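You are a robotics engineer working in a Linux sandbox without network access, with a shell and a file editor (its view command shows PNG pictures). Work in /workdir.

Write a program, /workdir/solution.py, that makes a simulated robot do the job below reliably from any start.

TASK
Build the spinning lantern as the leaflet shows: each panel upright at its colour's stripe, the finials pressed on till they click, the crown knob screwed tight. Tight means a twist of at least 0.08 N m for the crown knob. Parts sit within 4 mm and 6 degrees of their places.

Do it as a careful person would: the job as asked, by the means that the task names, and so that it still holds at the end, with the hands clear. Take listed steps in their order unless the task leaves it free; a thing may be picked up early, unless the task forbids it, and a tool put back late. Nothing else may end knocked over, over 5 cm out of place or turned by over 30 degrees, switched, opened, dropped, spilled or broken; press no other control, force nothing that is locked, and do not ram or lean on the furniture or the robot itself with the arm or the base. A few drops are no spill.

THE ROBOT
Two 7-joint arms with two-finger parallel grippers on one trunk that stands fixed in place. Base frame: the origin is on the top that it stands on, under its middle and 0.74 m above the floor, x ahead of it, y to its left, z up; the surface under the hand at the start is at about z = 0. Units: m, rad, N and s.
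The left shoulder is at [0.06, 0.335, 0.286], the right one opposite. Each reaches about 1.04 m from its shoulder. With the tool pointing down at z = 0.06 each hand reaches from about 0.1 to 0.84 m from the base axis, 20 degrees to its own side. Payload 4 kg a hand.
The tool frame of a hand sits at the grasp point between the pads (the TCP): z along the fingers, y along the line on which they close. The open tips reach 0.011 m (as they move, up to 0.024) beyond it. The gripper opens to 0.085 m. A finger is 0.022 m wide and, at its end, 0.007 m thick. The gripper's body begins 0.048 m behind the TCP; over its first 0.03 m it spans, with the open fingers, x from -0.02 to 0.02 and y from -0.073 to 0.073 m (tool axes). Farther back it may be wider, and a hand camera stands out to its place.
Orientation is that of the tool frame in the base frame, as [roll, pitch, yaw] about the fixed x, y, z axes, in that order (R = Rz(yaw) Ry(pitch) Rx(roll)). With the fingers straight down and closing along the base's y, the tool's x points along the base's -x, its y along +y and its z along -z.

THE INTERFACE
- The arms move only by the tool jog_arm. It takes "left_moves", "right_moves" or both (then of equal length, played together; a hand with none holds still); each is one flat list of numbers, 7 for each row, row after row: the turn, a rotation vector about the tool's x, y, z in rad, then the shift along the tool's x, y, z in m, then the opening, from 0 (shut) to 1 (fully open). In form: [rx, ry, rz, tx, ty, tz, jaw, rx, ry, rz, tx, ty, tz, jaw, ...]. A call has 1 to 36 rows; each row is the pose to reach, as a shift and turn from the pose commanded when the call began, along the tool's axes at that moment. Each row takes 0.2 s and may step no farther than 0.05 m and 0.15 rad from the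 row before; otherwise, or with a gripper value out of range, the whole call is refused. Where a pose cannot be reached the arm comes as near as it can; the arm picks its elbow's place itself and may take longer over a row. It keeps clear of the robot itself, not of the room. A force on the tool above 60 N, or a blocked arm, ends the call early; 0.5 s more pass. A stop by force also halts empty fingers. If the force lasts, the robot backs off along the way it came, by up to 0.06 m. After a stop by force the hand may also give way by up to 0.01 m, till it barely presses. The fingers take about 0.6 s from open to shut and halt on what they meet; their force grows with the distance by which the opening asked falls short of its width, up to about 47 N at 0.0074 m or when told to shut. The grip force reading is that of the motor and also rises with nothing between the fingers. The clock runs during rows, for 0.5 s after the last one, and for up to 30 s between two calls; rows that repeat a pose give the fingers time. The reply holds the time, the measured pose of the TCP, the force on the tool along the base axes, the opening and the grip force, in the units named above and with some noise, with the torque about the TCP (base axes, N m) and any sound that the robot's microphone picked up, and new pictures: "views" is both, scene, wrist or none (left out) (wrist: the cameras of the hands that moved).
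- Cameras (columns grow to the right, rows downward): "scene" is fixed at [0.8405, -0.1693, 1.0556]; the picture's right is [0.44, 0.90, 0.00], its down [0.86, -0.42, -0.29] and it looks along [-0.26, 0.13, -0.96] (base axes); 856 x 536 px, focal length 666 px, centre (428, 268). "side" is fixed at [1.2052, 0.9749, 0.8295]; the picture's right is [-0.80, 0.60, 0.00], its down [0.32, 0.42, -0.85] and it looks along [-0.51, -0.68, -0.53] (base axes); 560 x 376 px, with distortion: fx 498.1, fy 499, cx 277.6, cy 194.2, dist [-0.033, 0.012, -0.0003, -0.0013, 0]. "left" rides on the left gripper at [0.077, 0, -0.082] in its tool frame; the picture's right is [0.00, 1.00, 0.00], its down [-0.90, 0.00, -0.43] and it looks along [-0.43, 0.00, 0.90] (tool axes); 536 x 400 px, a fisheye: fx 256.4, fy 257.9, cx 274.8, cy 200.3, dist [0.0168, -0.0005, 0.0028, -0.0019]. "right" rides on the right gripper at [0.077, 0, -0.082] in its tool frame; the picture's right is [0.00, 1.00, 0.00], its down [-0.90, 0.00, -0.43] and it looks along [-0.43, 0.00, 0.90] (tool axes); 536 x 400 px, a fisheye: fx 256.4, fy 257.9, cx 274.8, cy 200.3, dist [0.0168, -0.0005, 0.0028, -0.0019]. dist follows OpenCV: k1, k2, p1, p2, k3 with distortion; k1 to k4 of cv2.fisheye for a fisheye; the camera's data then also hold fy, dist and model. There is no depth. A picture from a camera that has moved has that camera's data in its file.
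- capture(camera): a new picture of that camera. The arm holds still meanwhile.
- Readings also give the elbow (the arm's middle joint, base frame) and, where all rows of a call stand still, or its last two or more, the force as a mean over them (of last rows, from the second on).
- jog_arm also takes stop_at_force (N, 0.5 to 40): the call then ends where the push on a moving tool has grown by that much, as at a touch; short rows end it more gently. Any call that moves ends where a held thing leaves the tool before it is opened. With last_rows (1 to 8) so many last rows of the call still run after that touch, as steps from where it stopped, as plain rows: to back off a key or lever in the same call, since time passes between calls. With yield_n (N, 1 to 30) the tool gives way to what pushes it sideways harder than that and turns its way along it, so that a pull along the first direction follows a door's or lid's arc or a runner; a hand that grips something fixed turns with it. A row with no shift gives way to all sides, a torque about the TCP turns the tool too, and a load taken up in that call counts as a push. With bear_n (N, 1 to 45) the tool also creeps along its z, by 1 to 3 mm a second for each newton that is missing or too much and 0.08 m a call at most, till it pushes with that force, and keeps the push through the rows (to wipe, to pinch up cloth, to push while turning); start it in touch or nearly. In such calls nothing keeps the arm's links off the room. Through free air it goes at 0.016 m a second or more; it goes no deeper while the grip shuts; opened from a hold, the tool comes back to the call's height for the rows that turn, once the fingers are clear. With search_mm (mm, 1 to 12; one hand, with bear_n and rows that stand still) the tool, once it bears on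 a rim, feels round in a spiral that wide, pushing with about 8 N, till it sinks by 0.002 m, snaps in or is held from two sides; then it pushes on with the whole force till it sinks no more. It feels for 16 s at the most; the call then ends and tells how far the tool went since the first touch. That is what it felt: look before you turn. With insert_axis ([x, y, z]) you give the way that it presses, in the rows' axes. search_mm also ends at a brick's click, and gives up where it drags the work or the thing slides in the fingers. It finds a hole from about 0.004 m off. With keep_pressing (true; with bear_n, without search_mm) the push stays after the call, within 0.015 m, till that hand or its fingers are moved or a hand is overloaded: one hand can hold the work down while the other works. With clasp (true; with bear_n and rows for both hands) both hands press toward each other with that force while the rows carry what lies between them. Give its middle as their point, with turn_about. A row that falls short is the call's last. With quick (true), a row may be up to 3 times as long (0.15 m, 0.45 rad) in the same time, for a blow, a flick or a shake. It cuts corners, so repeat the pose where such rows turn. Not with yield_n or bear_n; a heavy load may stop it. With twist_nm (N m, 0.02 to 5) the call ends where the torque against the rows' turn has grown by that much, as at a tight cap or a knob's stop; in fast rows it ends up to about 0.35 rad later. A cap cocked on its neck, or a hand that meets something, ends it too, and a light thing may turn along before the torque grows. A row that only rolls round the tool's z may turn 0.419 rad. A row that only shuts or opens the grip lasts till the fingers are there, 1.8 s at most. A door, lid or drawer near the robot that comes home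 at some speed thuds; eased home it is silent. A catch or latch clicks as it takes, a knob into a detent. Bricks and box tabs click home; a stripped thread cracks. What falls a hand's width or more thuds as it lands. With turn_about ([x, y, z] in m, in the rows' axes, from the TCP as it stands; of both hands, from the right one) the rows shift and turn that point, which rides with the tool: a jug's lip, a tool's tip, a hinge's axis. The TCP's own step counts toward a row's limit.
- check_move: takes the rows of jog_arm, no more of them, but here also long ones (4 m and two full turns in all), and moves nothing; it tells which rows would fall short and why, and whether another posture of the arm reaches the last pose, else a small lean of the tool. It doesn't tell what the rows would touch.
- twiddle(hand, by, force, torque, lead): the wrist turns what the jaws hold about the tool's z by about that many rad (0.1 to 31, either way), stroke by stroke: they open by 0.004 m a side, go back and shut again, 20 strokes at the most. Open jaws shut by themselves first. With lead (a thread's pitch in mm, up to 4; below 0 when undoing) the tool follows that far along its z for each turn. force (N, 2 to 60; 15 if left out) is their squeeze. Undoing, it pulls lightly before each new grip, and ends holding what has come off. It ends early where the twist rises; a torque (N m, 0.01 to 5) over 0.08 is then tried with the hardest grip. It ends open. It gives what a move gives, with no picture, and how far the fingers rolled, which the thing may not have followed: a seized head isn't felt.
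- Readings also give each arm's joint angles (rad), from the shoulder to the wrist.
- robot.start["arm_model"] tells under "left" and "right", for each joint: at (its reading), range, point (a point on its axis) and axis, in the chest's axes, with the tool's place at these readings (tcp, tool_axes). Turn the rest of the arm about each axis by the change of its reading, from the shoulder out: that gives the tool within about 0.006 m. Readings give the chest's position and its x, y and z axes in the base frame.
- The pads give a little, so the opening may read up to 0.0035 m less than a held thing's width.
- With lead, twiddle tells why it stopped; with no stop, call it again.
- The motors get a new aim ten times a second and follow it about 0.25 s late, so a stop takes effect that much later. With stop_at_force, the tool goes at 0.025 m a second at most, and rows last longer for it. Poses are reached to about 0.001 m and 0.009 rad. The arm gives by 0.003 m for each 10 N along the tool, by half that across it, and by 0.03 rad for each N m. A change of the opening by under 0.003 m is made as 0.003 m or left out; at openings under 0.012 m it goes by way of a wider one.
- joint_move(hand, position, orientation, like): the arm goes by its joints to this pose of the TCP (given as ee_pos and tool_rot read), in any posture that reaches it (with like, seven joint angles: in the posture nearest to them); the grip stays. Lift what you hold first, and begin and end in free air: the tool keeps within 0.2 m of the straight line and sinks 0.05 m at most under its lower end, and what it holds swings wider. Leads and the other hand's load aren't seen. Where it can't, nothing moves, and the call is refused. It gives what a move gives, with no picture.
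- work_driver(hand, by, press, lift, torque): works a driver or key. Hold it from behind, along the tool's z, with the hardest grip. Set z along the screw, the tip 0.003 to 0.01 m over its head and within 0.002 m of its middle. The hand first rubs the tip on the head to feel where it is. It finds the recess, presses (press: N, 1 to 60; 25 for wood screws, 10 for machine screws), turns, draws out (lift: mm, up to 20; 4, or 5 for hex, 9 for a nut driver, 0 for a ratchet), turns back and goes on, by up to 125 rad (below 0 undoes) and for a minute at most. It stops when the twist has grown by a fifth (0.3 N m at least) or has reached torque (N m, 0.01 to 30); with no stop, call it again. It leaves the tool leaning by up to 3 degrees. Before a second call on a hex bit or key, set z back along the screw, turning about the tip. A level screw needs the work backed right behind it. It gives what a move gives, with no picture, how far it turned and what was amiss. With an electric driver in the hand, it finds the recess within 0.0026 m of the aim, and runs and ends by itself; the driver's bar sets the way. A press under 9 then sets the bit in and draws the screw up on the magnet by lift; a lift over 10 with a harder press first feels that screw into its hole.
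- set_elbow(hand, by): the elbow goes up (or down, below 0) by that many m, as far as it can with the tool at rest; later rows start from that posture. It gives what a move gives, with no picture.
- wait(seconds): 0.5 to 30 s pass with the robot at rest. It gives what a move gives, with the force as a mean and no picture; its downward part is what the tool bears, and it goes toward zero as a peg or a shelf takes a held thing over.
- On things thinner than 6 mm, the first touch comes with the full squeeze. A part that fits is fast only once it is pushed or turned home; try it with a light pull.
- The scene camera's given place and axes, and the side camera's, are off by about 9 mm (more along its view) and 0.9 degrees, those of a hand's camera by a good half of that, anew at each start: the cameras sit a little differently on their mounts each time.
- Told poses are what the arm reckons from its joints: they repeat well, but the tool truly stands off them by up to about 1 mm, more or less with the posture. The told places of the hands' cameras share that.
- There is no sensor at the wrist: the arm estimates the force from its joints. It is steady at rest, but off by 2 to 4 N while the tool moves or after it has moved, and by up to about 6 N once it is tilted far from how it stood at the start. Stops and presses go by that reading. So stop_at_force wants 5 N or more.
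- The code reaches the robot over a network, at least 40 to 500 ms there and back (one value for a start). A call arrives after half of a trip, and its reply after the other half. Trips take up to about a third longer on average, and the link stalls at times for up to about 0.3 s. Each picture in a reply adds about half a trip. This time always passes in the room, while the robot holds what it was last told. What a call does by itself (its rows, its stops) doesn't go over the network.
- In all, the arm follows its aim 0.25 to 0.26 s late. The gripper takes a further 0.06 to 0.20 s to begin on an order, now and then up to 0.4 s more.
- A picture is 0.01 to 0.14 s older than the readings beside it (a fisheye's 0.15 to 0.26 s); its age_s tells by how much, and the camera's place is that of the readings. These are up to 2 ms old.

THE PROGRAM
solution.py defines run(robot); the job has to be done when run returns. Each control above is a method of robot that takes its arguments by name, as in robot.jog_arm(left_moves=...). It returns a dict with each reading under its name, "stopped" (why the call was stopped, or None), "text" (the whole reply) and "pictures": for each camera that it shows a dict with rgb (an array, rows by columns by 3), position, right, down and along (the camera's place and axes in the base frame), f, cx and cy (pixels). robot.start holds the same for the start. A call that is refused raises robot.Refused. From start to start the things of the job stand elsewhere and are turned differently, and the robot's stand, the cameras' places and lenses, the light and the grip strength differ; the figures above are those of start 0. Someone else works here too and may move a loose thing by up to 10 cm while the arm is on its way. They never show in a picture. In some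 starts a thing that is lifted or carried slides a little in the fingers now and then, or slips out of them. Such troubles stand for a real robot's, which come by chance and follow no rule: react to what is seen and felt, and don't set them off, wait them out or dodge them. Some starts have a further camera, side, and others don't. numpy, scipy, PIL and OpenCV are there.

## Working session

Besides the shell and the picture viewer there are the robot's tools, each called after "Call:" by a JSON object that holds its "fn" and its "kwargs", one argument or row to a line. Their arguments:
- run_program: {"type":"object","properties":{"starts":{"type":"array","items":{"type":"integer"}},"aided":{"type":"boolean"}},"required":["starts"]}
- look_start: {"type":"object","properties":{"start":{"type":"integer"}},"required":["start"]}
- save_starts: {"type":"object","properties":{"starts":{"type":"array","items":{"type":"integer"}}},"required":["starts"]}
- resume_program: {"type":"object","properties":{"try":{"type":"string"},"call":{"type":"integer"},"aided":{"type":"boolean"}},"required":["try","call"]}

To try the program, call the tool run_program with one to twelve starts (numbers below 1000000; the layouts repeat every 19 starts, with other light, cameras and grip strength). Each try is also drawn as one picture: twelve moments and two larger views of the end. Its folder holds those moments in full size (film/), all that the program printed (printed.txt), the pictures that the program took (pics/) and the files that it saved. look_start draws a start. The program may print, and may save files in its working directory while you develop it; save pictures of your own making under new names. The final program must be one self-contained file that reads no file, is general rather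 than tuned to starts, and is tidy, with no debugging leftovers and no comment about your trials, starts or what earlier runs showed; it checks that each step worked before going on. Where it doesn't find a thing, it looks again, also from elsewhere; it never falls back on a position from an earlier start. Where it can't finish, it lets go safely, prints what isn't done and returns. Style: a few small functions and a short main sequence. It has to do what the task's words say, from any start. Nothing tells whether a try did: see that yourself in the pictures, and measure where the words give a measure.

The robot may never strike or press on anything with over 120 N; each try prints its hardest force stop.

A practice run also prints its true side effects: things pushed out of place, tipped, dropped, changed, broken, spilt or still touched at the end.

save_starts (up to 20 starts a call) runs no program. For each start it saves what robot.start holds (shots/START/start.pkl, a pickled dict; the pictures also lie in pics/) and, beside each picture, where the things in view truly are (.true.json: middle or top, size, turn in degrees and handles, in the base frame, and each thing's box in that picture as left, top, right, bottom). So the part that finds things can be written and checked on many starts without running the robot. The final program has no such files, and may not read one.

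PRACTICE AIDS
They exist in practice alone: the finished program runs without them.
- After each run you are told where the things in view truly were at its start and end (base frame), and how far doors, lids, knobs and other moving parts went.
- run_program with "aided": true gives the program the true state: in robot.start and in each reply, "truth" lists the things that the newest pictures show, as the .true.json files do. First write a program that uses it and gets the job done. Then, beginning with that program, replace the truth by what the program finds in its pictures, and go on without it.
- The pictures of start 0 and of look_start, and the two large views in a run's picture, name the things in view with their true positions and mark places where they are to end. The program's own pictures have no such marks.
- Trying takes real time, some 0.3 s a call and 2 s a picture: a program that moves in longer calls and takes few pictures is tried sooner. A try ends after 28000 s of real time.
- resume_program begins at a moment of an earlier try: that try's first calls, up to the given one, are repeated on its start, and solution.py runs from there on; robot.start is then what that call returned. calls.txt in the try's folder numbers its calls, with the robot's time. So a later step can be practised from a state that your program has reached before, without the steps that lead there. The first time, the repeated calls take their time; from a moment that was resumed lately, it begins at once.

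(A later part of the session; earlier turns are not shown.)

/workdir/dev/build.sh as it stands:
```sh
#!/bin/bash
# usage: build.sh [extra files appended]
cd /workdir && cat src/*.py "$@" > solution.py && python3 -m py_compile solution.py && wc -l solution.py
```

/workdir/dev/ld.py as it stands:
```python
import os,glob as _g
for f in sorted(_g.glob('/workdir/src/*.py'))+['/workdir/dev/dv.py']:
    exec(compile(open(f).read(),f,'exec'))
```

Call:
{"fn": "run_program", "kwargs": {
  "starts": [0,7,14]
}}

```text
start 0: the program ran to its end; ended at 660 s after 321 calls; force stops 0; side effects: ln yellow on the floor; picture: runs/007_start0/film.png
truly, at the start (base frame, m): lantern plinth middle [0.578, -0.002, 0.013], turned -10.0 degrees; battery tea light middle [0.665, -0.22, 0.019], turned 90.0 degrees; battery tea light middle [0.707, -0.144, 0.015], turned 28.0 degrees; lantern spindle middle [0.534, 0.159, 0.068], turned 89.0 degrees; picture drum middle [0.588, -0.147, 0.028], turned -58.0 degrees; vane wheel middle [0.487, -0.19, 0.018], turned 90.0 degrees; grooved post middle [0.638, 0.156, 0.082], turned 89.0 degrees; grooved post middle [0.586, 0.157, 0.082], turned 89.0 degrees; grooved post middle [0.482, 0.16, 0.082], turned 89.0 degrees; grooved post middle [0.43, 0.161, 0.082], turned 89.0 degrees; red lantern panel middle [0.65, -0.325, 0.061], turned 90.0 degrees; yellow lantern panel middle [0.592, -0.325, 0.061], turned 90.0 degrees; green lantern panel middle [0.534, -0.325, 0.061], turned 90.0 degrees; blue lantern panel middle [0.476, -0.325, 0.061], turned 90.0 degrees; roof frame middle [0.482, 0.391, 0.023], turned -143.0 degrees; corner finial middle [0.641, 0.216, 0.019], turned 89.0 degrees
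truly, at the end (base frame, m): lantern plinth middle [0.581, -0.006, 0.013], turned -13.0 degrees; battery tea light middle [0.609, -0.012, 0.029], turned 174.0 degrees; battery tea light middle [0.554, -0.001, 0.029], turned 6.0 degrees; lantern spindle middle [0.582, -0.006, 0.068], turned 62.0 degrees; picture drum middle [0.582, -0.006, 0.091], turned -52.0 degrees; vane wheel middle [0.581, -0.006, 0.121], turned 25.0 degrees; grooved post middle [0.623, -0.072, 0.081], turned 77.0 degrees; grooved post middle [0.647, 0.035, 0.081], turned 77.0 degrees; grooved post middle [0.516, -0.048, 0.081], turned 76.0 degrees; grooved post middle [0.54, 0.059, 0.081], turned 168.0 degrees; red lantern panel middle [0.67, -0.498, 0.002], turned -12.0 degrees; yellow lantern panel middle [0.999, -0.07, -0.738], turned 110.0 degrees; green lantern panel middle [0.593, 0.048, 0.079], turned 167.0 degrees; blue lantern panel middle [0.528, 0.006, 0.079], turned 78.0 degrees; roof frame middle [0.582, -0.006, 0.151], turned 77.0 degrees; corner finial middle [0.647, 0.035, 0.153], turned 70.0 degrees
Not done: no finial was found

start 7: the program ran to its end; ended at 502 s after 298 calls; force stops 0; side effects: none; picture: runs/007_start7/film.png
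truly, at the start (base frame, m): lantern plinth middle [0.534, 0.061, 0.013], turned -23.0 degrees; battery tea light middle [0.697, -0.208, 0.016], turned -35.0 degrees; battery tea light middle [0.683, -0.116, 0.019], turned 99.0 degrees; lantern spindle middle [0.555, 0.222, 0.068], turned 91.0 degrees; picture drum middle [0.581, -0.139, 0.028], turned 90.0 degrees; vane wheel middle [0.46, -0.111, 0.018], turned 47.0 degrees; grooved post middle [0.659, 0.223, 0.082], turned 91.0 degrees; grooved post middle [0.607, 0.223, 0.082], turned 91.0 degrees; grooved post middle [0.503, 0.221, 0.082], turned 91.0 degrees; grooved post middle [0.451, 0.221, 0.082], turned 91.0 degrees; red lantern panel middle [0.644, -0.274, 0.061], turned 90.0 degrees; yellow lantern panel middle [0.586, -0.274, 0.061], turned 90.0 degrees; green lantern panel middle [0.528, -0.273, 0.061], turned 90.0 degrees; blue lantern panel middle [0.47, -0.273, 0.061], turned 90.0 degrees; roof frame middle [0.472, 0.377, 0.023], turned -151.0 degrees; corner finial middle [0.66, 0.283, 0.019], turned 91.0 degrees
truly, at the end (base frame, m): lantern plinth middle [0.534, 0.061, 0.013], turned -23.0 degrees; battery tea light middle [0.508, 0.072, 0.029], turned -36.0 degrees; battery tea light middle [0.56, 0.051, 0.029], turned 123.0 degrees; lantern spindle middle [0.534, 0.061, 0.068], turned 74.0 degrees; picture drum middle [0.534, 0.061, 0.091], turned 120.0 degrees; vane wheel middle [0.534, 0.062, 0.121], turned 114.0 degrees; grooved post middle [0.563, -0.011, 0.081], turned 67.0 degrees; grooved post middle [0.606, 0.09, 0.081], turned 68.0 degrees; grooved post middle [0.462, 0.032, 0.081], turned 67.0 degrees; grooved post middle [0.505, 0.133, 0.081], turned 67.0 degrees; red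 lantern panel middle [0.512, 0.01, 0.079], turned -23.0 degrees; yellow lantern panel middle [0.585, 0.039, 0.079], turned 67.0 degrees; green lantern panel middle [0.556, 0.112, 0.079], turned 157.0 degrees; blue lantern panel middle [0.483, 0.083, 0.079], turned 67.0 degrees; roof frame middle [0.533, 0.061, 0.151], turned 157.0 degrees; corner finial middle [0.462, 0.032, 0.153], turned -66.0 degrees
Not done: no finial was found

start 14: the program ran to its end; ended at 635 s after 305 calls; force stops 0; side effects: none; picture: runs/007_start14/film.png
truly, at the start (base frame, m): lantern plinth middle [0.546, 0.014, 0.013], turned -7.0 degrees; battery tea light middle [0.693, -0.232, 0.019], turned -177.0 degrees; battery tea light middle [0.703, -0.17, 0.019], turned 43.0 degrees; lantern spindle middle [0.557, 0.168, 0.068], turned 88.0 degrees; picture drum middle [0.612, -0.173, 0.028], turned -177.0 degrees; vane wheel middle [0.513, -0.144, 0.018], turned -165.0 degrees; grooved post middle [0.661, 0.165, 0.082], turned 88.0 degrees; grooved post middle [0.609, 0.166, 0.082], turned 88.0 degrees; grooved post middle [0.505, 0.169, 0.082], turned 88.0 degrees; grooved post middle [0.453, 0.171, 0.082], turned 88.0 degrees; red lantern panel middle [0.683, -0.32, 0.061], turned 89.0 degrees; yellow lantern panel middle [0.625, -0.319, 0.061], turned 89.0 degrees; green lantern panel middle [0.567, -0.318, 0.061], turned 89.0 degrees; blue lantern panel middle [0.509, -0.316, 0.061], turned 89.0 degrees; roof frame middle [0.48, 0.359, 0.023], turned -144.0 degrees; corner finial middle [0.664, 0.225, 0.019], turned 88.0 degrees
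truly, at the end (base frame, m): lantern plinth middle [0.546, 0.014, 0.013], turned -7.0 degrees; battery tea light middle [0.518, 0.018, 0.029], turned -97.0 degrees; battery tea light middle [0.574, 0.011, 0.029], turned 54.0 degrees; lantern spindle middle [0.546, 0.014, 0.068], turned 84.0 degrees; picture drum middle [0.546, 0.014, 0.091], turned -159.0 degrees; vane wheel middle [0.546, 0.013, 0.121], turned -174.0 degrees; grooved post middle [0.607, 0.062, 0.081], turned 82.0 degrees; grooved post middle [0.594, -0.047, 0.081], turned 83.0 degrees; grooved post middle [0.498, 0.076, 0.081], turned 83.0 degrees; grooved post middle [0.484, -0.033, 0.081], turned 83.0 degrees; red lantern panel middle [0.538, -0.041, 0.079], turned -8.0 degrees; yellow lantern panel middle [0.406, -0.255, 0.006], turned 59.0 degrees; green lantern panel middle [0.553, 0.069, 0.079], turned -7.0 degrees; blue lantern panel middle [0.491, 0.022, 0.079], turned 83.0 degrees; roof frame middle [0.546, 0.014, 0.151], turned 173.0 degrees; corner finial middle [0.484, -0.033, 0.153], turned -45.0 degrees
Not done: no finial was found
```

```bash
cd /workdir; grep -v '^    [lr] ' runs/007_start7/log.txt | grep -v '^  view' | cut -c1-190 | head -150
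```

```text
calibrated right [533.8 61.1 0.0 | 0.0 0.0 -22.8] 0.9367858677504366 [-2.2 6.0 -3.7 | 0.2 0.4 0.5]
calibrated left [534.1 61.2 0.0 | 0.0 0.0 -22.9] 0.922745839666316 [2.3 3.6 5.0 | -1.0 -0.2 0.1]
found post [503.3 221.7 10.0 | 0.3 0.1 -0.5] 0.83
found post [659.2 223.2 10.0 | 0.1 0.1 90.6] 0.82
found post [451.2 221.3 10.0 | 0.3 0.1 0.9] 0.82
found post [607.3 222.7 10.0 | 0.0 -0.1 0.2] 0.79
found roof frame [472.1 377.1 7.2 | 0.0 0.0 29.2] 0.9
found drum [580.9 -138.4 8.1 | -0.0 0.3 5.0] 0.79
found vane wheel [461.1 -109.9 9.2 | 0.7 1.3 -2.3] 0.78
found blue panel [472.1 -272.6 8.0 | -0.0 -2.0 -0.3] 0.85
found green panel [529.9 -273.1 8.0 | -0.2 -1.8 -0.0] 0.89
found yellow panel [588.9 -273.6 8.1 | -0.3 -2.5 -0.3] 0.71
found red panel [645.8 -273.7 8.0 | -0.3 -1.9 -0.3] 0.91
found tea light [692.1 -207.5 8.0 | 1.3 27.9 6.0] 0.96
found tea light [683.1 -115.5 8.6 | 0.5 0.6 10.3] 0.87
found spindle [555.4 223.0 8.0 | 0.6 -0.1 -7.3] 0.69
found crown knob [623.0 324.8 20.5 | 99.0 44.8 -98.6] 0.78
found finial [657.9 379.5 6.3 | 0.1 -0.1 -1.5] 0.97
found finial [658.6 331.3 6.3 | -0.0 -0.0 -1.1] 0.96
found finial [659.3 283.2 6.6 | -0.1 0.1 3.4] 0.96
found finial [654.8 454.0 14.3 | 79.4 59.7 -82.0] 0.79
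PICK tea light right cost 0.18 grip [-2.7 0.0 35.2 | 179.3 -0.0 15.7] at [683.1 -115.5 8.6 | 0.5 0.6 10.3]
  fit sight tea light v19 sup 0.96/69 d [-0.2 -0.2 -0.2 | -0.9 0.8 1.4] at [682.9 -115.8 8.4 | -0.4 1.3 11.7]
  fit both tea light v19 sup 0.90/199 d [-0.0 -0.1 0.1 | -0.5 0.5 2.5] at [683.1 -115.7 8.7 | -0.0 1.0 12.8]
  fit load tea light v20 sup 0.85/72 d [-0.4 0.4 -1.3 | 0.0 0.5 -0.0] at [531.2 29.2 45.0 | 0.2 0.3 36.9]
   in hand change [-0.5 -0.4 1.2 | 0.0 -0.5 0.0]
  fit plinth plinth v20 sup 1.00/356 d [0.3 0.6 0.9 | -0.0 0.0 0.0] at [534.7 61.6 0.9 | -0.0 0.0 -22.9]
   offsets []
   height -5.2 lateral [-0.0828  0.2765]
  fit placed tea light v21 sup 0.82/71 d [-0.5 0.7 -0.9 | -0.1 0.9 -0.0] at [559.6 50.9 16.8 | -0.4 0.8 37.1]
PICK tea light right cost 2.02 grip [-7.6 2.0 36.0 | 168.8 -22.2 45.2] at [692.1 -207.5 8.0 | 1.3 27.9 6.0]
  fit sight tea light v22 sup 0.98/67 d [-0.1 0.8 -0.4 | 1.0 0.9 2.7] at [691.8 -206.7 7.7 | 3.0 28.8 8.4]
  fit both tea light v22 sup 0.96/163 d [0.1 -0.1 -0.2 | -1.1 0.5 5.8] at [692.1 -207.5 7.8 | 1.6 28.2 12.0]
  fit load tea light v23 sup 0.63/62 d [0.5 -0.0 -1.2 | -0.1 -0.2 -0.0] at [474.4 77.0 43.8 | -0.3 -0.1 7.3]
   in hand change [-0.3 -0.1 1.3 | -0.0 0.2 0.0]
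  fit plinth plinth v23 sup 0.93/325 d [-0.4 -0.6 -0.1 | -0.0 0.0 0.0] at [534.0 61.2 0.8 | -0.0 0.0 -22.9]
   offsets []
   height -4.5 lateral [0.4642 0.339 ]
  fit placed tea light v24 sup 0.79/66 d [0.3 0.1 -0.6 | -0.1 0.1 0.0] at [508.5 72.2 17.8 | -0.2 0.1 7.1]
PICK spindle left cost 0.04 grip [0.0 -0.0 92.5 | -180.0 0.0 0.0] at [555.4 223.0 8.0 | 0.6 -0.1 -7.3]
  fit sight spindle v25 sup 0.73/71 d [-2.9 -0.5 0.0 | -0.3 1.6 -0.6] at [552.5 222.8 8.0 | 0.4 1.5 -7.9]
  fit both spindle v25 sup 0.73/249 d [0.0 -0.4 0.0 | -0.3 -0.0 2.9] at [555.4 222.6 8.0 | 0.4 -0.1 -4.4]
  fit load spindle v26 sup 0.71/60 d [-0.9 -0.3 -0.0 | -0.0 0.4 0.0] at [500.8 73.8 65.6 | -0.1 0.1 -22.9]
   in hand change [-0.4 0.3 0.0 | -0.0 -0.4 -0.0]
  fit plinth plinth v26 sup 0.98/334 d [-0.1 -0.2 -0.8 | -0.0 -0.0 -0.1] at [533.8 61.0 0.0 | -0.0 0.0 -23.0]
   offsets []
   height 0.0 lateral [0.4422 0.0414]
  fit placed spindle v27 sup 0.75/74 d [-0.6 -0.3 0.1 | -0.2 -0.4 -0.0] at [533.1 61.0 8.2 | -0.3 -0.3 -23.1]
PICK drum right cost 0.02 grip [0.0 -0.0 41.7 | -180.0 0.0 0.0] at [580.9 -138.4 8.1 | -0.0 0.3 5.0]
  fit sight drum v28 sup 0.90/255 d [-0.0 0.1 -0.3 | -0.4 0.7 0.0] at [580.8 -138.3 7.8 | -0.5 1.0 5.0]
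  fit both drum v28 sup 0.84/688 d [-0.4 0.8 -0.5 | 1.0 0.7 1.5] at [580.4 -137.7 7.7 | 0.9 1.0 6.5]
  fit load drum v29 sup 0.82/300 d [-0.8 0.3 -0.4 | -0.4 0.4 0.0] at [505.5 40.9 146.4 | -0.3 -0.2 36.9]
   in hand change [-0.6 -0.5 0.4 | -0.4 -0.4 -0.0]
  fit plinth plinth v29 sup 0.99/254 d [-0.8 1.1 0.2 | -0.0 -0.0 0.2] at [533.5 62.3 0.2 | -0.0 0.0 -22.8]
  fit host spindle v29 sup 0.73/49 d [-0.1 -0.0 -0.0 | -0.2 0.0 0.0] at [533.4 62.3 8.2 | -0.2 0.1 -22.8]
   offsets [[ 0.118   0.4775 -0.0132]]
   height 0.0 lateral [0.6216 0.562 ]
  fit placed drum v30 sup 0.85/248 d [-0.4 -0.2 0.7 | 0.1 0.9 0.0] at [533.2 61.9 70.9 | -0.2 0.9 37.2]
PICK vane wheel right cost 0.04 grip [0.0 -0.0 34.5 | -173.9 46.6 0.0] at [461.1 -109.9 9.2 | 0.7 1.3 -2.3]
  fit sight vane wheel v31 sup 0.79/122 d [0.9 -0.6 0.3 | 0.4 -2.3 1.6] at [462.1 -110.5 9.6 | 1.1 -1.0 -0.8]
  fit both vane wheel v31 sup 0.76/334 d [0.7 -0.5 -0.0 | -0.4 -1.8 1.6] at [461.8 -110.4 9.2 | 0.2 -0.5 -0.7]
  fit load vane wheel v32 sup 0.77/130 d [0.1 0.3 0.5 | -0.1 -0.2 0.0] at [505.7 41.4 147.0 | 0.2 -0.0 66.8]
   in hand change [-0.2 -0.3 -0.5 | 0.0 0.2 -0.0]
  fit plinth plinth v32 sup 0.99/241 d [0.4 0.1 0.3 | -0.0 0.0 -0.1] at [533.9 62.2 0.5 | -0.0 0.0 -22.9]
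  fit host spindle v32 sup 0.36/8 d [-0.2 -0.0 0.0 | 0.0 -0.3 -0.0] at [533.6 62.3 8.5 | -0.3 -0.2 -22.9]
   offsets [[ 0.1188  0.4773 -0.0132]]
   height 2.0 lateral [1.0137 1.0532]
  fit placed vane wheel v33 sup 0.76/118 d [0.8 -0.2 1.5 | 0.1 -0.7 -0.3] at [534.4 62.9 112.1 | 0.5 -0.6 66.8]
PICK post left cost 0.16 grip [0.0 2.8 127.9 | 122.0 -122.0 10.7] at [659.2 223.2 10.0 | 0.1 0.1 90.6]
  fit sight post v34 sup 0.74/76 d [0.4 -0.1 0.0 | 0.1 -0.0 0.1] at [659.3 223.5 10.0 | 0.2 0.1 90.7]
  fit both post v34 sup 0.80/246 d [0.2 -0.0 -0.0 | -0.0 -0.0 -0.1] at [659.2 223.4 10.0 | 0.1 0.1 90.5]
  fit load post v35 sup 0.75/92 d [-0.4 0.0 -0.4 | 0.1 0.1 -0.0] at [531.5 3.3 114.1 | -0.1 0.1 67.1]
   in hand change [0.1 0.3 0.5 | -0.1 -0.1 0.0]
  fit plinth plinth v35 sup 0.93/130 d [0.5 -0.7 -0.0 | -0.0 0.0 -0.1] at [534.1 61.3 0.5 | -0.0 0.0 -23.1]
   offsets []
   height -1.9 lateral [ 0.36   -0.2387]
  fit placed post v36 sup 0.72/80 d [-0.2 0.0 -0.4 | 0.3 -0.1 0.6] at [563.1 -11.0 10.1 | 0.3 0.1 67.5]
PICK post left cost 0.15 grip [0.0 -0.0 126.4 | -180.0 0.0 0.0] at [607.3 222.7 10.0 | 0.0 -0.1 0.2]
  fit sight post v37 sup 0.87/87 d [0.4 -0.7 -0.0 | -0.1 0.1 0.6] at [607.7 222.0 10.0 | -0.1 -0.0 0.9]
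  fit both post v37 sup 0.76/308 d [-0.2 -0.2 -0.0 | 0.0 0.2 0.0] at [607.1 222.5 10.0 | 0.0 0.1 0.3]
  fit load post v38 sup 0.92/112 d [0.7 0.2 -0.0 | 0.3 0.1 0.0] at [574.4 103.7 111.5 | 0.1 0.1 -23.0]
   in hand change [0.8 0.3 0.0 | 0.3 -0.1 -0.0]
  fit plinth plinth v38 sup 0.98/141 d [0.3 -0.1 -0.0 | -0.0 -0.0 0.0] at [534.3 61.1 0.5 | -0.0 0.0 -23.0]
   offsets []
   height -1.3 lateral [ 0.2152 -0.3699]
  fit placed post v39 sup 0.90/91 d [-0.4 -0.2 -0.3 | -0.0 0.6 1.0] at [606.0 90.1 10.1 | 0.1 0.6 -22.1]
PICK post left cost 0.03 grip [0.0 -0.0 126.4 | -180.0 0.0 0.0] at [503.3 221.7 10.0 | 0.3 0.1 -0.5]
  fit sight post v40 sup 0.82/89 d [0.1 -0.2 0.0 | 0.1 0.2 1.9] at [503.4 221.5 10.0 | 0.4 0.2 1.4]
  fit both post v40 sup 0.81/338 d [-0.1 0.3 -0.0 | 0.3 0.1 0.1] at [503.2 222.1 10.0 | 0.5 0.2 -0.4]
  fit load post v41 sup 0.81/111 d [0.3 -0.7 -0.0 | -0.2 0.3 -0.1] at [429.6 45.1 46.3 | 0.0 0.6 -23.1]
   in hand change [0.9 0.4 0.0 | -0.2 -0.3 0.1]
  fit plinth plinth v41 sup 0.94/172 d [-0.5 -0.4 -0.1 | -0.0 -0.0 0.0] at [533.7 60.9 0.4 | -0.0 0.0 -23.0]
   offsets []
   height -1.4 lateral [ 0.3874 -0.133 ]
  fit placed post v42 sup 0.90/91 d [0.3 0.3 -0.0 | -0.0 0.5 -0.3] at [461.9 31.9 10.4 | 0.1 0.5 -23.4]
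PICK post left cost 0.03 grip [0.0 -0.0 126.4 | -180.0 0.0 0.0] at [451.2 221.3 10.0 | 0.3 0.1 0.9]
  fit sight post v43 sup 0.95/87 d [0.5 -0.5 0.0 | -0.1 0.0 0.3] at [451.6 220.8 10.0 | 0.1 0.1 1.2]
  fit both post v43 sup 0.87/312 d [0.2 -0.4 -0.0 | -0.1 0.1 0.3] at [451.3 220.9 10.0 | 0.2 0.2 1.2]
  fit load post v44 sup 0.89/111 d [0.1 -0.3 0.1 | 0.1 0.2 -0.0] at [472.5 145.5 47.0 | -0.2 0.5 -23.0]
   in hand change [0.6 0.4 -0.1 | 0.1 -0.2 0.0]
  fit plinth plinth v44 sup 0.98/175 d [0.2 0.2 -0.1 | 0.0 -0.0 0.2] at [534.0 61.0 0.3 | -0.0 0.0 -22.8]
   offsets []
   height -1.3 lateral [0.3377 0.1427]
  fit placed post v45 sup 0.87/91 d [0.3 0.2 -0.2 | 0.1 0.3 -0.8] at [505.0 133.1 10.1 | 0.1 0.2 -23.6]
PICK blue panel right cost 1.11 grip [-0.0 -20.0 109.4 | 127.3 127.3 -0.0] at [472.1 -272.6 8.0 | -0.0 -2.0 -0.3]
  fit sight blue panel v46 sup 0.96/172 d [0.8 -1.2 0.0 | -0.7 -0.7 -0.1] at [472.9 -273.8 8.1 | -0.7 -2.7 -0.4]
  fit both blue panel v46 sup 0.87/572 d [0.5 -0.1 -0.0 | -0.1 -0.5 -0.1] at [472.7 -272.7 8.0 | -0.1 -2.5 -0.4]
  fit load blue panel v47 sup 0.91/137 d [-0.1 -2.4 -0.4 | -1.3 -0.2 0.1] at [467.5 48.9 166.7 | -1.1 -0.0 -22.4]
   in hand change [-0.3 -0.4 -0.0 | -0.2 -1.3 -0.1]
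  fit plinth plinth v47 sup 0.95/183 d [0.3 0.6 0.1 | 0.0 -0.0 0.0] at [534.4 61.4 0.4 | -0.0 0.0 -22.8]
  fit host post v47 sup 0.97/34 d [0.0 0.1 -0.0 | -0.2 -0.3 -0.4] at [462.5 32.1 10.4 | -0.3 -0.2 -23.2]
  fit host post v47 sup 0.86/50 d [-0.1 -0.2 -0.0 | 0.1 -0.2 -0.1] at [504.8 133.3 10.4 | 0.0 -0.2 -22.9]
   offsets [[-0.3928  0.8738 -0.009 ]
 [-0.7775 -0.0615 -0.005 ]]
   height -0.2 lateral [-0.0333  0.0571]
  fit placed blue panel v48 sup 0.73/112 d [-0.2 0.0 -0.2 | 0.0 -0.3 -0.3] at [483.6 82.8 26.2 | -0.1 -0.3 -23.1]
PICK green panel right cost 1.33 grip [0.0 25.6 111.7 | 116.4 116.4 -20.5] at [529.9 -273.1 8.0 | -0.2 -1.8 -0.0]
  fit sight green panel v49 sup 0.98/86 d [-0.6 -0.2 0.0 | -0.1 -0.1 -0.1] at [529.3 -273.3 8.0 | -0.4 -1.9 -0.1]
  fit both green panel v49 sup 0.86/369 d [0.5 -0.1 -0.0 | -0.1 -0.5 0.0] at [530.4 -273.1 8.1 | -0.3 -2.3 0.0]
  fit load green panel v50 sup 0.36/65 d [-0.2 -0.1 0.2 | 0.1 0.0 0.0] at [587.5 98.6 166.5 | -0.3 -0.1 67.3]
   in hand change [-0.3 -0.2 -0.2 | 0.0 0.1 -0.0]
  fit plinth plinth v50 sup 0.96/161 d [-0.2 -0.6 -0.0 | 0.0 -0.0 -0.1] at [534.0 61.0 0.4 | -0.0 0.0 -22.8]
  fit host post v50 sup 0.93/57 d [-0.3 0.1 -0.0 | 0.1 -0.3 -0.1] at [605.8 90.5 10.3 | 0.1 -0.3 -22.9]
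  fit host post v50 sup 0.75/56 d [0.0 0.0 -0.0 | -0.1 0.0 0.2] at [504.5 132.9 10.3 | -0.1 -0.2 -22.7]
   offsets [[-1.0533  0.2214 -0.0277]
 [-0.5473  0.1238 -0.008 ]]
   height -0.6 lateral [0.4417 0.7542]
  fit placed green panel v51 sup 0.84/78 d [-2.0 -0.1 0.1 | -0.1 1.4 -0.1] at [554.7 109.8 26.4 | -0.9 1.2 67.0]
PICK yellow panel right cost 1.33 grip [-0.0 -22.9 111.0 | -122.0 -122.0 -10.7] at [588.9 -273.6 8.1 | -0.3 -2.5 -0.3]
  fit sight yellow panel v52 sup 0.75/170 d [-0.4 -0.3 0.0 | 0.0 -0.0 0.1] at [588.5 -273.9 8.1 | -0.3 -2.5 -0.2]
  fit both yellow panel v52 sup 0.68/507 d [-1.2 1.0 0.0 | 0.5 0.4 0.1] at [587.7 -272.6 8.0 | 0.2 -2.0 -0.2]
  fit load yellow panel v53 sup 0.83/144 d [-0.3 -1.6 0.4 | -0.8 -0.1 -0.1] at [571.1 7.0 167.8 | -0.5 -0.2 -23.1]
   in hand change [-0.2 -0.5 -0.7 | -0.1 -0.8 0.1]
  fit plinth plinth v53 sup 0.97/80 d [0.2 -0.2 -0.0 | 0.0 -0.0 -0.1] at [534.0 60.7 0.3 | -0.0 0.0 -22.9]
  fit host post v53 sup 0.80/28 d [0.2 -0.1 -0.0 | -0.0 0.4 0.0] at [563.4 -11.3 10.3 | -0.3 0.4 67.1]
  fit host post v53 sup 0.70/47 d [0.3 0.0 0.0 | -0.1 0.3 -0.0] at [606.2 90.1 10.3 | 0.0 -0.0 -23.0]
   offsets [[ 0.5167  1.0944 -0.0103]
 [ 0.0246  0.1182 -0.0198]]
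   height 0.2 lateral [0.7189 0.4278]
  fit placed yellow panel v54 sup 0.92/162 d [0.0 0.0 -0.1 | 0.1 -0.2 0.5] at [584.7 39.3 26.3 | 0.0 -0.2 -22.4]
PICK red panel right cost 1.13 grip [-0.0 -20.0 109.4 | 127.3 127.3 -0.0] at [645.8 -273.7 8.0 | -0.3 -1.9 -0.3]
  fit sight red panel v55 sup 0.97/124 d [-0.5 -0.4 0.0 | -0.3 -0.1 0.2] at [645.3 -274.1 8.0 | -0.6 -2.0 -0.1]
  fit both red panel v55 sup 0.87/494 d [0.7 -0.0 -0.0 | -0.1 -0.6 0.1] at [646.5 -273.7 8.0 | -0.3 -2.5 -0.2]
  fit load red panel v56 sup 0.69/141 d [-0.3 -2.1 0.1 | -0.9 -0.1 0.1] at [479.3 24.3 167.0 | -0.9 0.5 -112.7]
   in hand change [-0.7 -0.4 -0.4 | -0.1 -0.9 -0.1]
  fit plinth plinth v56 sup 0.71/44 d [-0.4 -2.3 -0.0 | 0.0 -0.0 0.1] at [532.8 58.7 0.3 | -0.0 0.0 -22.8]
  fit host post v56 sup 0.74/49 d [0.2 0.0 -0.0 | -0.1 0.0 -0.4] at [563.5 -11.0 10.3 | -0.3 0.4 66.8]
  fit host post v56 sup 0.85/34 d [0.1 0.2 -0.0 | -0.1 0.2 0.3] at [462.2 31.6 10.3 | -0.4 -0.0 -23.0]
   offsets [[ 0.4793  1.4754 -0.0149]
 [ 0.361   1.1538 -0.015 ]]
```

View /workdir/runs/007_start7/film.png

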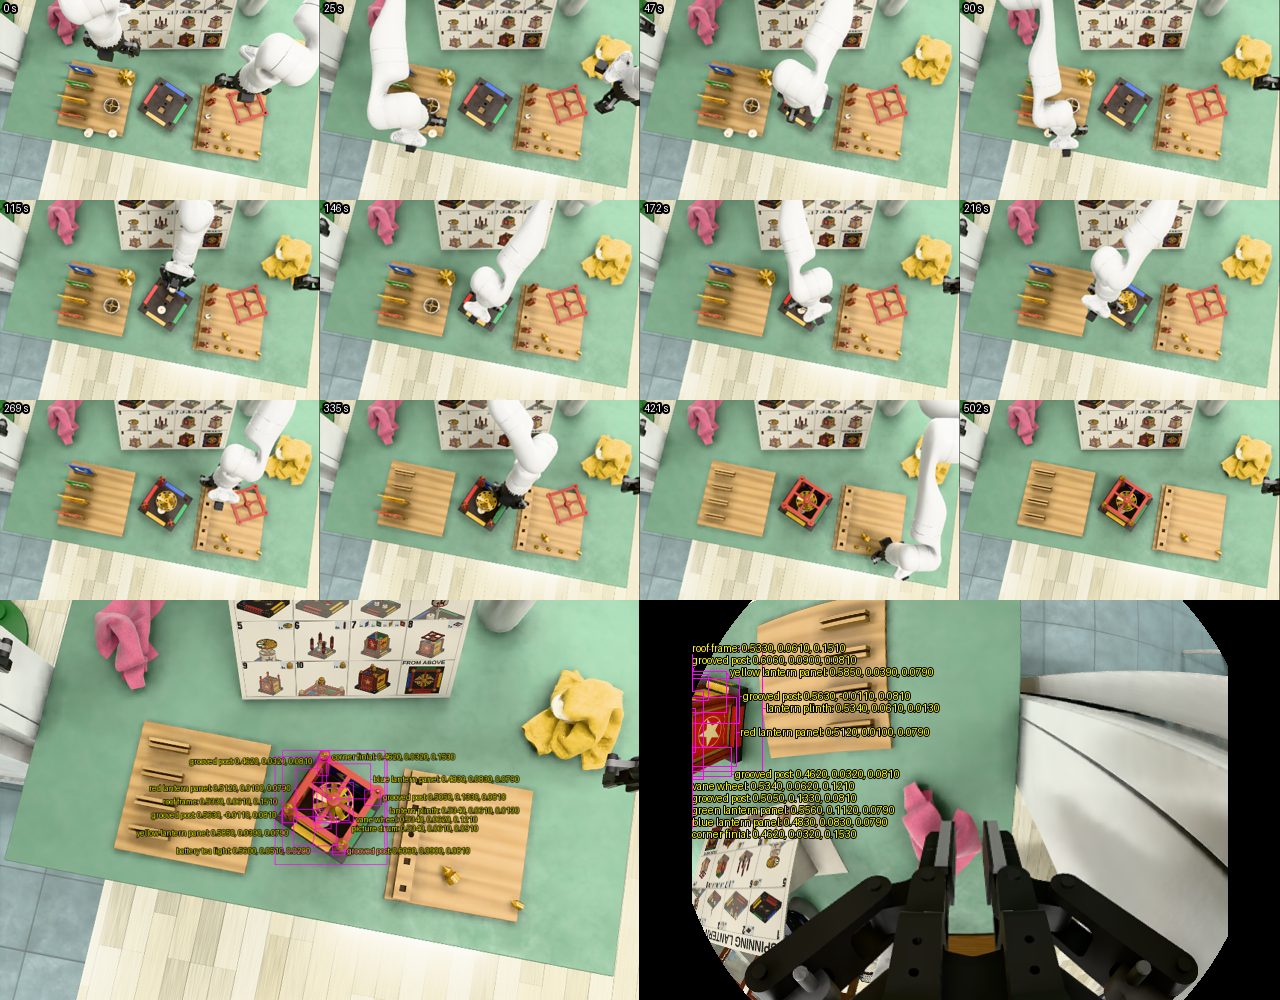

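```bash
cd /workdir; ls -la --time-style=full-iso solution.py runs/007_start7/film.png runs/007_start0/film.png | cut -c30-; awk '/PICK finial/{c++} c==1' runs/007_start7/log.txt | cut -c1-260; grep -v '^    [lr] ' runs/007_start7/log.txt | grep -v '^  view' | cut -c1-190 | sed -n '151,166p'
```

```text
845 1970-01-01 00:00:00.000000000 +0000 runs/007_start0/film.png
997 1970-01-01 00:00:00.000000000 +0000 runs/007_start7/film.png
473 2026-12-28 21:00:50.529459396 +0000 solution.py
PICK finial left cost 0.17 grip [0.0 0.0 27.5 | 166.3 68.9 -0.0] at [657.9 379.5 6.3 | 0.1 -0.1 -1.5]
    l play15  t 417.7 p [0.6578 0.3795 0.0825] err [-0.0 -0.1 0.3 | 0.0 -0.2 0.1] gap 0.0312 0.1 F [-0.5  1.3  0.9] q6 1.1 q7 -0.6 ey 0.33  
  view 61 left
  fit sight finial v61 sup 0.91/37 d [0.1 -0.1 0.2 | 0.1 -0.0 -5.3] at [658.0 379.3 6.5 | 0.2 -0.1 -6.8]
  fit both finial v61 sup 0.95/85 d [0.1 -0.0 0.4 | 0.1 -0.1 -5.9] at [658.0 379.4 6.7 | 0.2 -0.1 -7.4]
    l play2  t 418.8 p [0.6585 0.3793 0.0715] err [0.4 0.3 -0.4 | 0.0 0.3 -0.1] gap 0.0312 0.0 F [-1.9  2.6 -1.1] q6 1.0 q7 -0.5 ey 0.33  
    l play9 {'stop_at_force': 8} t 421.4 p [0.658  0.3797 0.0344] err [0.3 -0.3 -0.3 | 0.0 0.3 -0.1] gap 0.0312 0.0 F [ 1.4 -0.6 -0.4] q6 0.9 q7 -0.5 ey 0.34  
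    l play1  t 422.6 p [0.658  0.3798 0.0345] err [0.3 -0.3 -0.4 | 0.0 0.3 -0.1] gap 0.0156 37.3 F [ 1.4 -0.6 -0.3] q6 0.9 q7 -0.5 ey 0.34  
    l play4  t 423.9 p [0.6579 0.3795 0.0646] err [0.1 -0.2 -0.5 | 0.0 0.3 -0.1] gap 0.0156 37.0 F [-0.8 -0.6  0.5] q6 1.0 q7 -0.5 ey 0.33  
    l play18  t 428.1 p [0.5349 0.0105 0.2012] err [-0.8 0.2 -0.4 | -0.0 -0.0 0.2] gap 0.0156 37.0 F [-1.1  1.1 -0.4] q6 1.3 q7 0.0 ey 0.20  
  view 62 left
  fit load finial v62 sup 0.89/26 d [-0.1 -0.3 0.0 | -0.1 0.1 -0.0] at [534.2 10.8 173.4 | -0.1 0.4 -83.1]
   in hand change [-0.3 0.2 -0.0 | -0.0 -0.1 0.0]
  fit plinth plinth v62 sup 0.95/130 d [-0.3 0.2 -0.0 | 0.0 -0.0 -0.1] at [533.9 61.0 0.3 | -0.0 0.0 -23.0]
  fit host post v62 sup 0.68/37 d [-0.2 -0.1 -0.0 | 0.4 -0.4 -0.2] at [563.0 -11.2 10.3 | 0.3 -0.1 67.0]
   offsets [[ 0.3037 -0.7222 -0.0131]]
    l play2  t 429.3 p [ 0.5633 -0.0119  0.2005] err [-0.5 0.2 0.4 | 0.1 -0.2 -0.0] gap 0.0156 36.9 F [-1.8  3.3  1. ] q6 1.3 q7 0.0 ey 0.18  
    l play4  t 430.8 p [ 0.5644 -0.0123  0.1862] err [0.6 -0.2 -0.1 | 0.0 -0.2 -0.0] gap 0.0156 36.7 F [-2.1  2.2 -1.1] q6 1.3 q7 0.0 ey 0.18  
    l play13 {'stop_at_force': 8} t 434.3 p [ 0.5641 -0.0117  0.1701] err [0.4 -0.2 -0.0 | 0.1 0.1 -0.0] gap 0.0156 37.1 F [-0.2  1.1 -0.4] q6 1.3 q7 0.0 ey 0.18 stopped in row 13 (left hand): the force on the tool changed by as much as was asked; the commande
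   height -1.5 lateral [ 0.5926 -0.3265]
    l play12 {'bear_n': 45, 'insert_axis': [-0.006754663600491367, 0.00018606823241258606, 0.9999771696885165]} t 437.3 p [ 0.5701 -0.0148  0.1666] err [0.0 0.0 -0.0 | -0.0 0.0 0.0] gap 0.0156 36.7 F [-3.4  4.  44.1] q6 1.2 q7 0.0 ey 0.18  
      TEXT time: 437.3 | left_ee_pos: [0.5701, -0.0148, 0.1666] | left_ ... left joints allow a turn about the tool's z of: [3.491, -3.491]
   pressed to -5.0
    l play2  t 438.2 p [ 0.5699 -0.0148  0.1666] err [-0.2 0.1 1.0 | -0.0 0.0 0.1] gap 0.0156 37.0 F [-3.2  3.8 42.9] q6 1.2 q7 0.0 ey 0.18  
    l play1  t 440.1 p [ 0.5697 -0.0145  0.1671] err [-0.5 -0.0 0.2 | 0.0 -0.0 -0.0] gap 0.0264 0.1 F [-1.7  1.3 -1.1] q6 1.2 q7 0.0 ey 0.18  
    l play4  t 441.5 p [ 0.565  -0.0119  0.1763] err [-7.1 1.1 34.7 | -0.5 -1.8 -0.0] gap 0.0264 0.0 F [-1.6  1.6  1.1] q6 1.3 q7 0.0 ey 0.18  
  view 63 left
  fit placed finial v63 sup 0.76/30 d [0.6 0.5 -0.8 | -0.1 0.1 -0.1] at [563.6 -11.6 143.0 | -0.0 0.2 -83.1]
   height 0.6 lateral [0.3102 0.6192]
  fit placed red panel v57 sup 0.26/165 d [0.3 0.0 0.0 | -0.0 0.5 2.5] at [512.5 9.8 26.4 | 0.5 0.3 -110.4]
PICK roof frame left cost 0.12 grip [0.0 -0.0 33.1 | -178.5 23.5 0.0] at [472.1 377.1 7.2 | 0.0 0.0 29.2]
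  fit sight roof frame v58 sup 0.85/601 d [0.7 -0.4 1.0 | -0.1 0.0 0.1] at [472.9 377.0 8.2 | -0.1 0.0 29.3]
  fit both roof frame v58 sup 0.86/1623 d [0.6 -0.4 0.9 | -0.2 -0.0 0.1] at [472.8 377.0 8.1 | -0.2 -0.1 29.3]
  fit load roof frame v59 sup 0.73/610 d [-0.4 -0.2 -0.3 | 0.2 0.1 -0.4] at [505.1 81.8 173.6 | -0.2 -0.1 -23.2]
   in hand change [-0.3 0.3 0.3 | 0.1 -0.1 0.4]
  fit plinth plinth v59 sup 1.00/34 d [-0.7 0.2 -0.0 | -0.0 -0.0 -0.1] at [533.5 61.1 0.3 | -0.0 0.0 -23.0]
  fit host post v59 sup 0.68/57 d [-0.3 0.1 0.0 | -0.1 -0.3 0.5] at [563.3 -11.2 10.3 | -0.3 0.0 67.3]
  fit host post v59 sup 0.73/55 d [-0.2 -0.1 -0.0 | 0.3 -0.2 -0.1] at [606.0 90.0 10.3 | 0.2 -0.3 -23.1]
  fit host post v59 sup 0.56/6 d [-0.1 -0.1 0.0 | 0.0 -0.0 -0.0] at [462.1 31.6 10.3 | -0.4 -0.1 -23.0]
  fit host post v59 sup 0.83/7 d [0.2 -0.1 -0.0 | 0.2 0.3 -0.2] at [504.8 132.5 10.3 | 0.2 0.1 -23.0]
   offsets [[-0.2562  0.72   -0.0063]
 [-0.9358 -0.4099 -0.0456]
 [ 0.361   1.1538 -0.015 ]
 [-0.5471  0.1245 -0.008 ]]
```

```bash
cd /workdir; grep 'found.*panel' runs/007_start14/log.txt; awk '/PICK yellow/{c=1} /PICK red/{c=0} c==1' runs/007_start14/log.txt | cut -c1-250 | head -50
```

```text
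found blue panel [510.4 -316.7 8.0 | -0.1 -1.7 -1.0] 0.94
found green panel [568.5 -317.7 8.0 | 0.1 -1.7 -1.2] 0.9
found yellow panel [626.8 -319.6 8.0 | -0.3 -2.0 -1.2] 0.86
found red panel [685.5 -321.2 8.0 | -0.6 -2.4 -0.9] 0.85
PICK yellow panel right cost 1.20 grip [0.0 25.6 111.7 | 116.4 116.4 -20.5] at [626.8 -319.6 8.0 | -0.3 -2.0 -1.2]
    r play18  t 425.6 p [ 0.6229 -0.2938  0.1694] err [-0.5 -0.6 0.3 | 0.3 -0.2 0.3] gap 0.0187 0.1 F [-1.2 -0.3  0.7] q6 1.2 q7 1.2 ey -0.25  
  view 52 right
  fit sight yellow panel v52 sup 0.87/143 d [-1.0 0.3 0.0 | 0.1 0.5 -0.1] at [625.8 -319.2 8.0 | -0.2 -1.5 -1.3]
  fit both yellow panel v52 sup 0.88/406 d [-0.4 0.4 0.0 | 0.1 0.2 -0.1] at [626.5 -319.2 8.0 | -0.2 -1.8 -1.2]
    r play2  t 427.4 p [ 0.6214 -0.2938  0.1538] err [-0.6 -0.9 0.4 | -0.2 0.2 0.1] gap 0.0187 0.2 F [-0.4 -0.9  0. ] q6 1.2 q7 1.2 ey -0.25  
    r play8 {'stop_at_force': 8} t 429.9 p [ 0.6223 -0.2932  0.1189] err [0.2 -1.1 0.6 | -0.2 0.2 0.1] gap 0.0187 0.1 F [-0.3 -1.2  2.6] q6 1.1 q7 1.2 ey -0.24  
    r play1  t 431.1 p [ 0.6224 -0.2932  0.1193] err [0.0 -1.0 0.3 | -0.2 0.2 0.1] gap 0.0029 37.2 F [ 0.  -1.3  2.9] q6 1.1 q7 1.2 ey -0.24  
    r play4  t 432.7 p [ 0.6218 -0.2933  0.1494] err [-0.1 -0.7 0.2 | 0.1 0.0 -0.1] gap 0.0029 37.4 F [-0.1  0.2 -0.1] q6 1.2 q7 1.2 ey -0.25  
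    r play28  t 435.8 p [ 0.6154 -0.2085  0.2782] err [208.4 -41.0 -75.8 | -46.7 1.7 -126.3] gap 0.0029 37.8 F [ 0.1 -0.4 -1.3] q6 2.1 q7 0.5 ey -0.22  
  view 53 right
  fit load yellow panel v53 sup 0.52/71 d [0.2 0.1 -0.0 | 0.1 -0.1 -0.0] at [596.8 -226.7 166.8 | -0.8 -1.4 -52.4]
   in hand change [-0.1 -0.0 0.0 | -0.1 0.1 0.1]
  fit plinth plinth v53 sup 0.93/59 d [-1.1 -0.4 -0.0 | 0.0 -0.0 -0.0] at [545.0 13.8 -0.2 | 0.0 -0.0 -7.1]
  fit host post v53 sup 0.67/76 d [-0.7 0.4 -0.0 | 0.0 -0.2 0.0] at [593.6 -47.9 9.8 | 0.2 -0.2 83.0]
  fit host post v53 sup 0.00/0 d [0.0 0.0 -0.0 | 0.0 -0.0 0.0] at [607.4 62.0 9.8 | -0.1 -0.2 83.1]
   offsets [[-0.4815 -1.2508 -0.0154]
 [-0.648  -0.0709 -0.0046]]
    r play18  t 437.4 p [ 0.6136 -0.2036  0.2777] err [170.7 -39.1 -61.3 | -45.1 1.9 -123.5] gap 0.0029 37.7 F [ 0.8 -1.4 -0.1] q6 2.1 q7 0.4 ey -0.22  
    r play19  t 438.5 p [ 0.6125 -0.201   0.2759] err [160.7 -37.7 -81.7 | -44.4 1.9 -121.1] gap 0.0029 37.8 F [-0.7 -1.3  0.1] q6 2.1 q7 0.4 ey -0.22  
    r play36 {'stop_at_force': 8} t 439.8 p [ 0.6103 -0.2011  0.2751] err [33.9 -5.9 -19.4 | -40.4 2.2 -112.7] gap 0.0029 37.3 F [-1.4 -0.5 -0.1] q6 2.1 q7 0.2 ey -0.24  
    r play36 {'stop_at_force': 8} t 447.9 p [ 0.5536 -0.2417  0.2607] err [143.0 31.0 -58.1 | -40.5 2.2 -112.8] gap 0.0029 37.6 F [ 0.9 -0.5  0.5] q6 1.8 q7 0.2 ey -0.26  
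    r play36 {'stop_at_force': 8} t 455.9 p [ 0.4964 -0.2822  0.2455] err [252.3 68.4 -96.0 | -40.5 2.2 -112.8] gap 0.0029 37.5 F [0.4 0.3 0.8] q6 1.6 q7 0.2 ey -0.28  
    r play2 {'stop_at_force': 8} t 457.1 p [ 0.4932 -0.2846  0.245 ] err [258.4 70.5 -98.5 | -40.6 2.2 -112.7] gap 0.0029 37.2 F [ 1.  -0.1 -0.4] q6 1.6 q7 0.3 ey -0.28  
    r play27 {'stop_at_force': 8} t 463.4 p [ 0.4957 -0.2861  0.1394] err [262.3 68.3 -93.1 | -40.6 2.2 -112.7] gap 0.0029 37.5 F [-1.6 -1.3  2.8] q6 1.3 q7 0.2 ey -0.28 stopped in row 27 (right hand): the force on the tool changed by as much as was 
   height 2.1 lateral [-101.8625 -267.9434]
    r play1  t 464.8 p [ 0.4957 -0.2861  0.1393] err [262.3 68.3 -93.0 | -40.6 2.2 -112.7] gap 0.014 0.1 F [-1.6 -1.3  2.5] q6 1.3 q7 0.2 ey -0.28  
    r play4  t 466.4 p [ 0.4949 -0.2854  0.1847] err [261.6 69.1 -93.2 | -40.5 2.2 -112.8] gap 0.014 0.1 F [-2.1 -1.1 -0.8] q6 1.4 q7 0.2 ey -0.28  
  view 54 right
  fit placed yellow panel v54 sup 0.00/0 d [-0.0 -0.0 0.0 | 0.0 -0.0 -0.0] at [600.8 7.3 25.8 | -0.0 -0.0 173.0]
```

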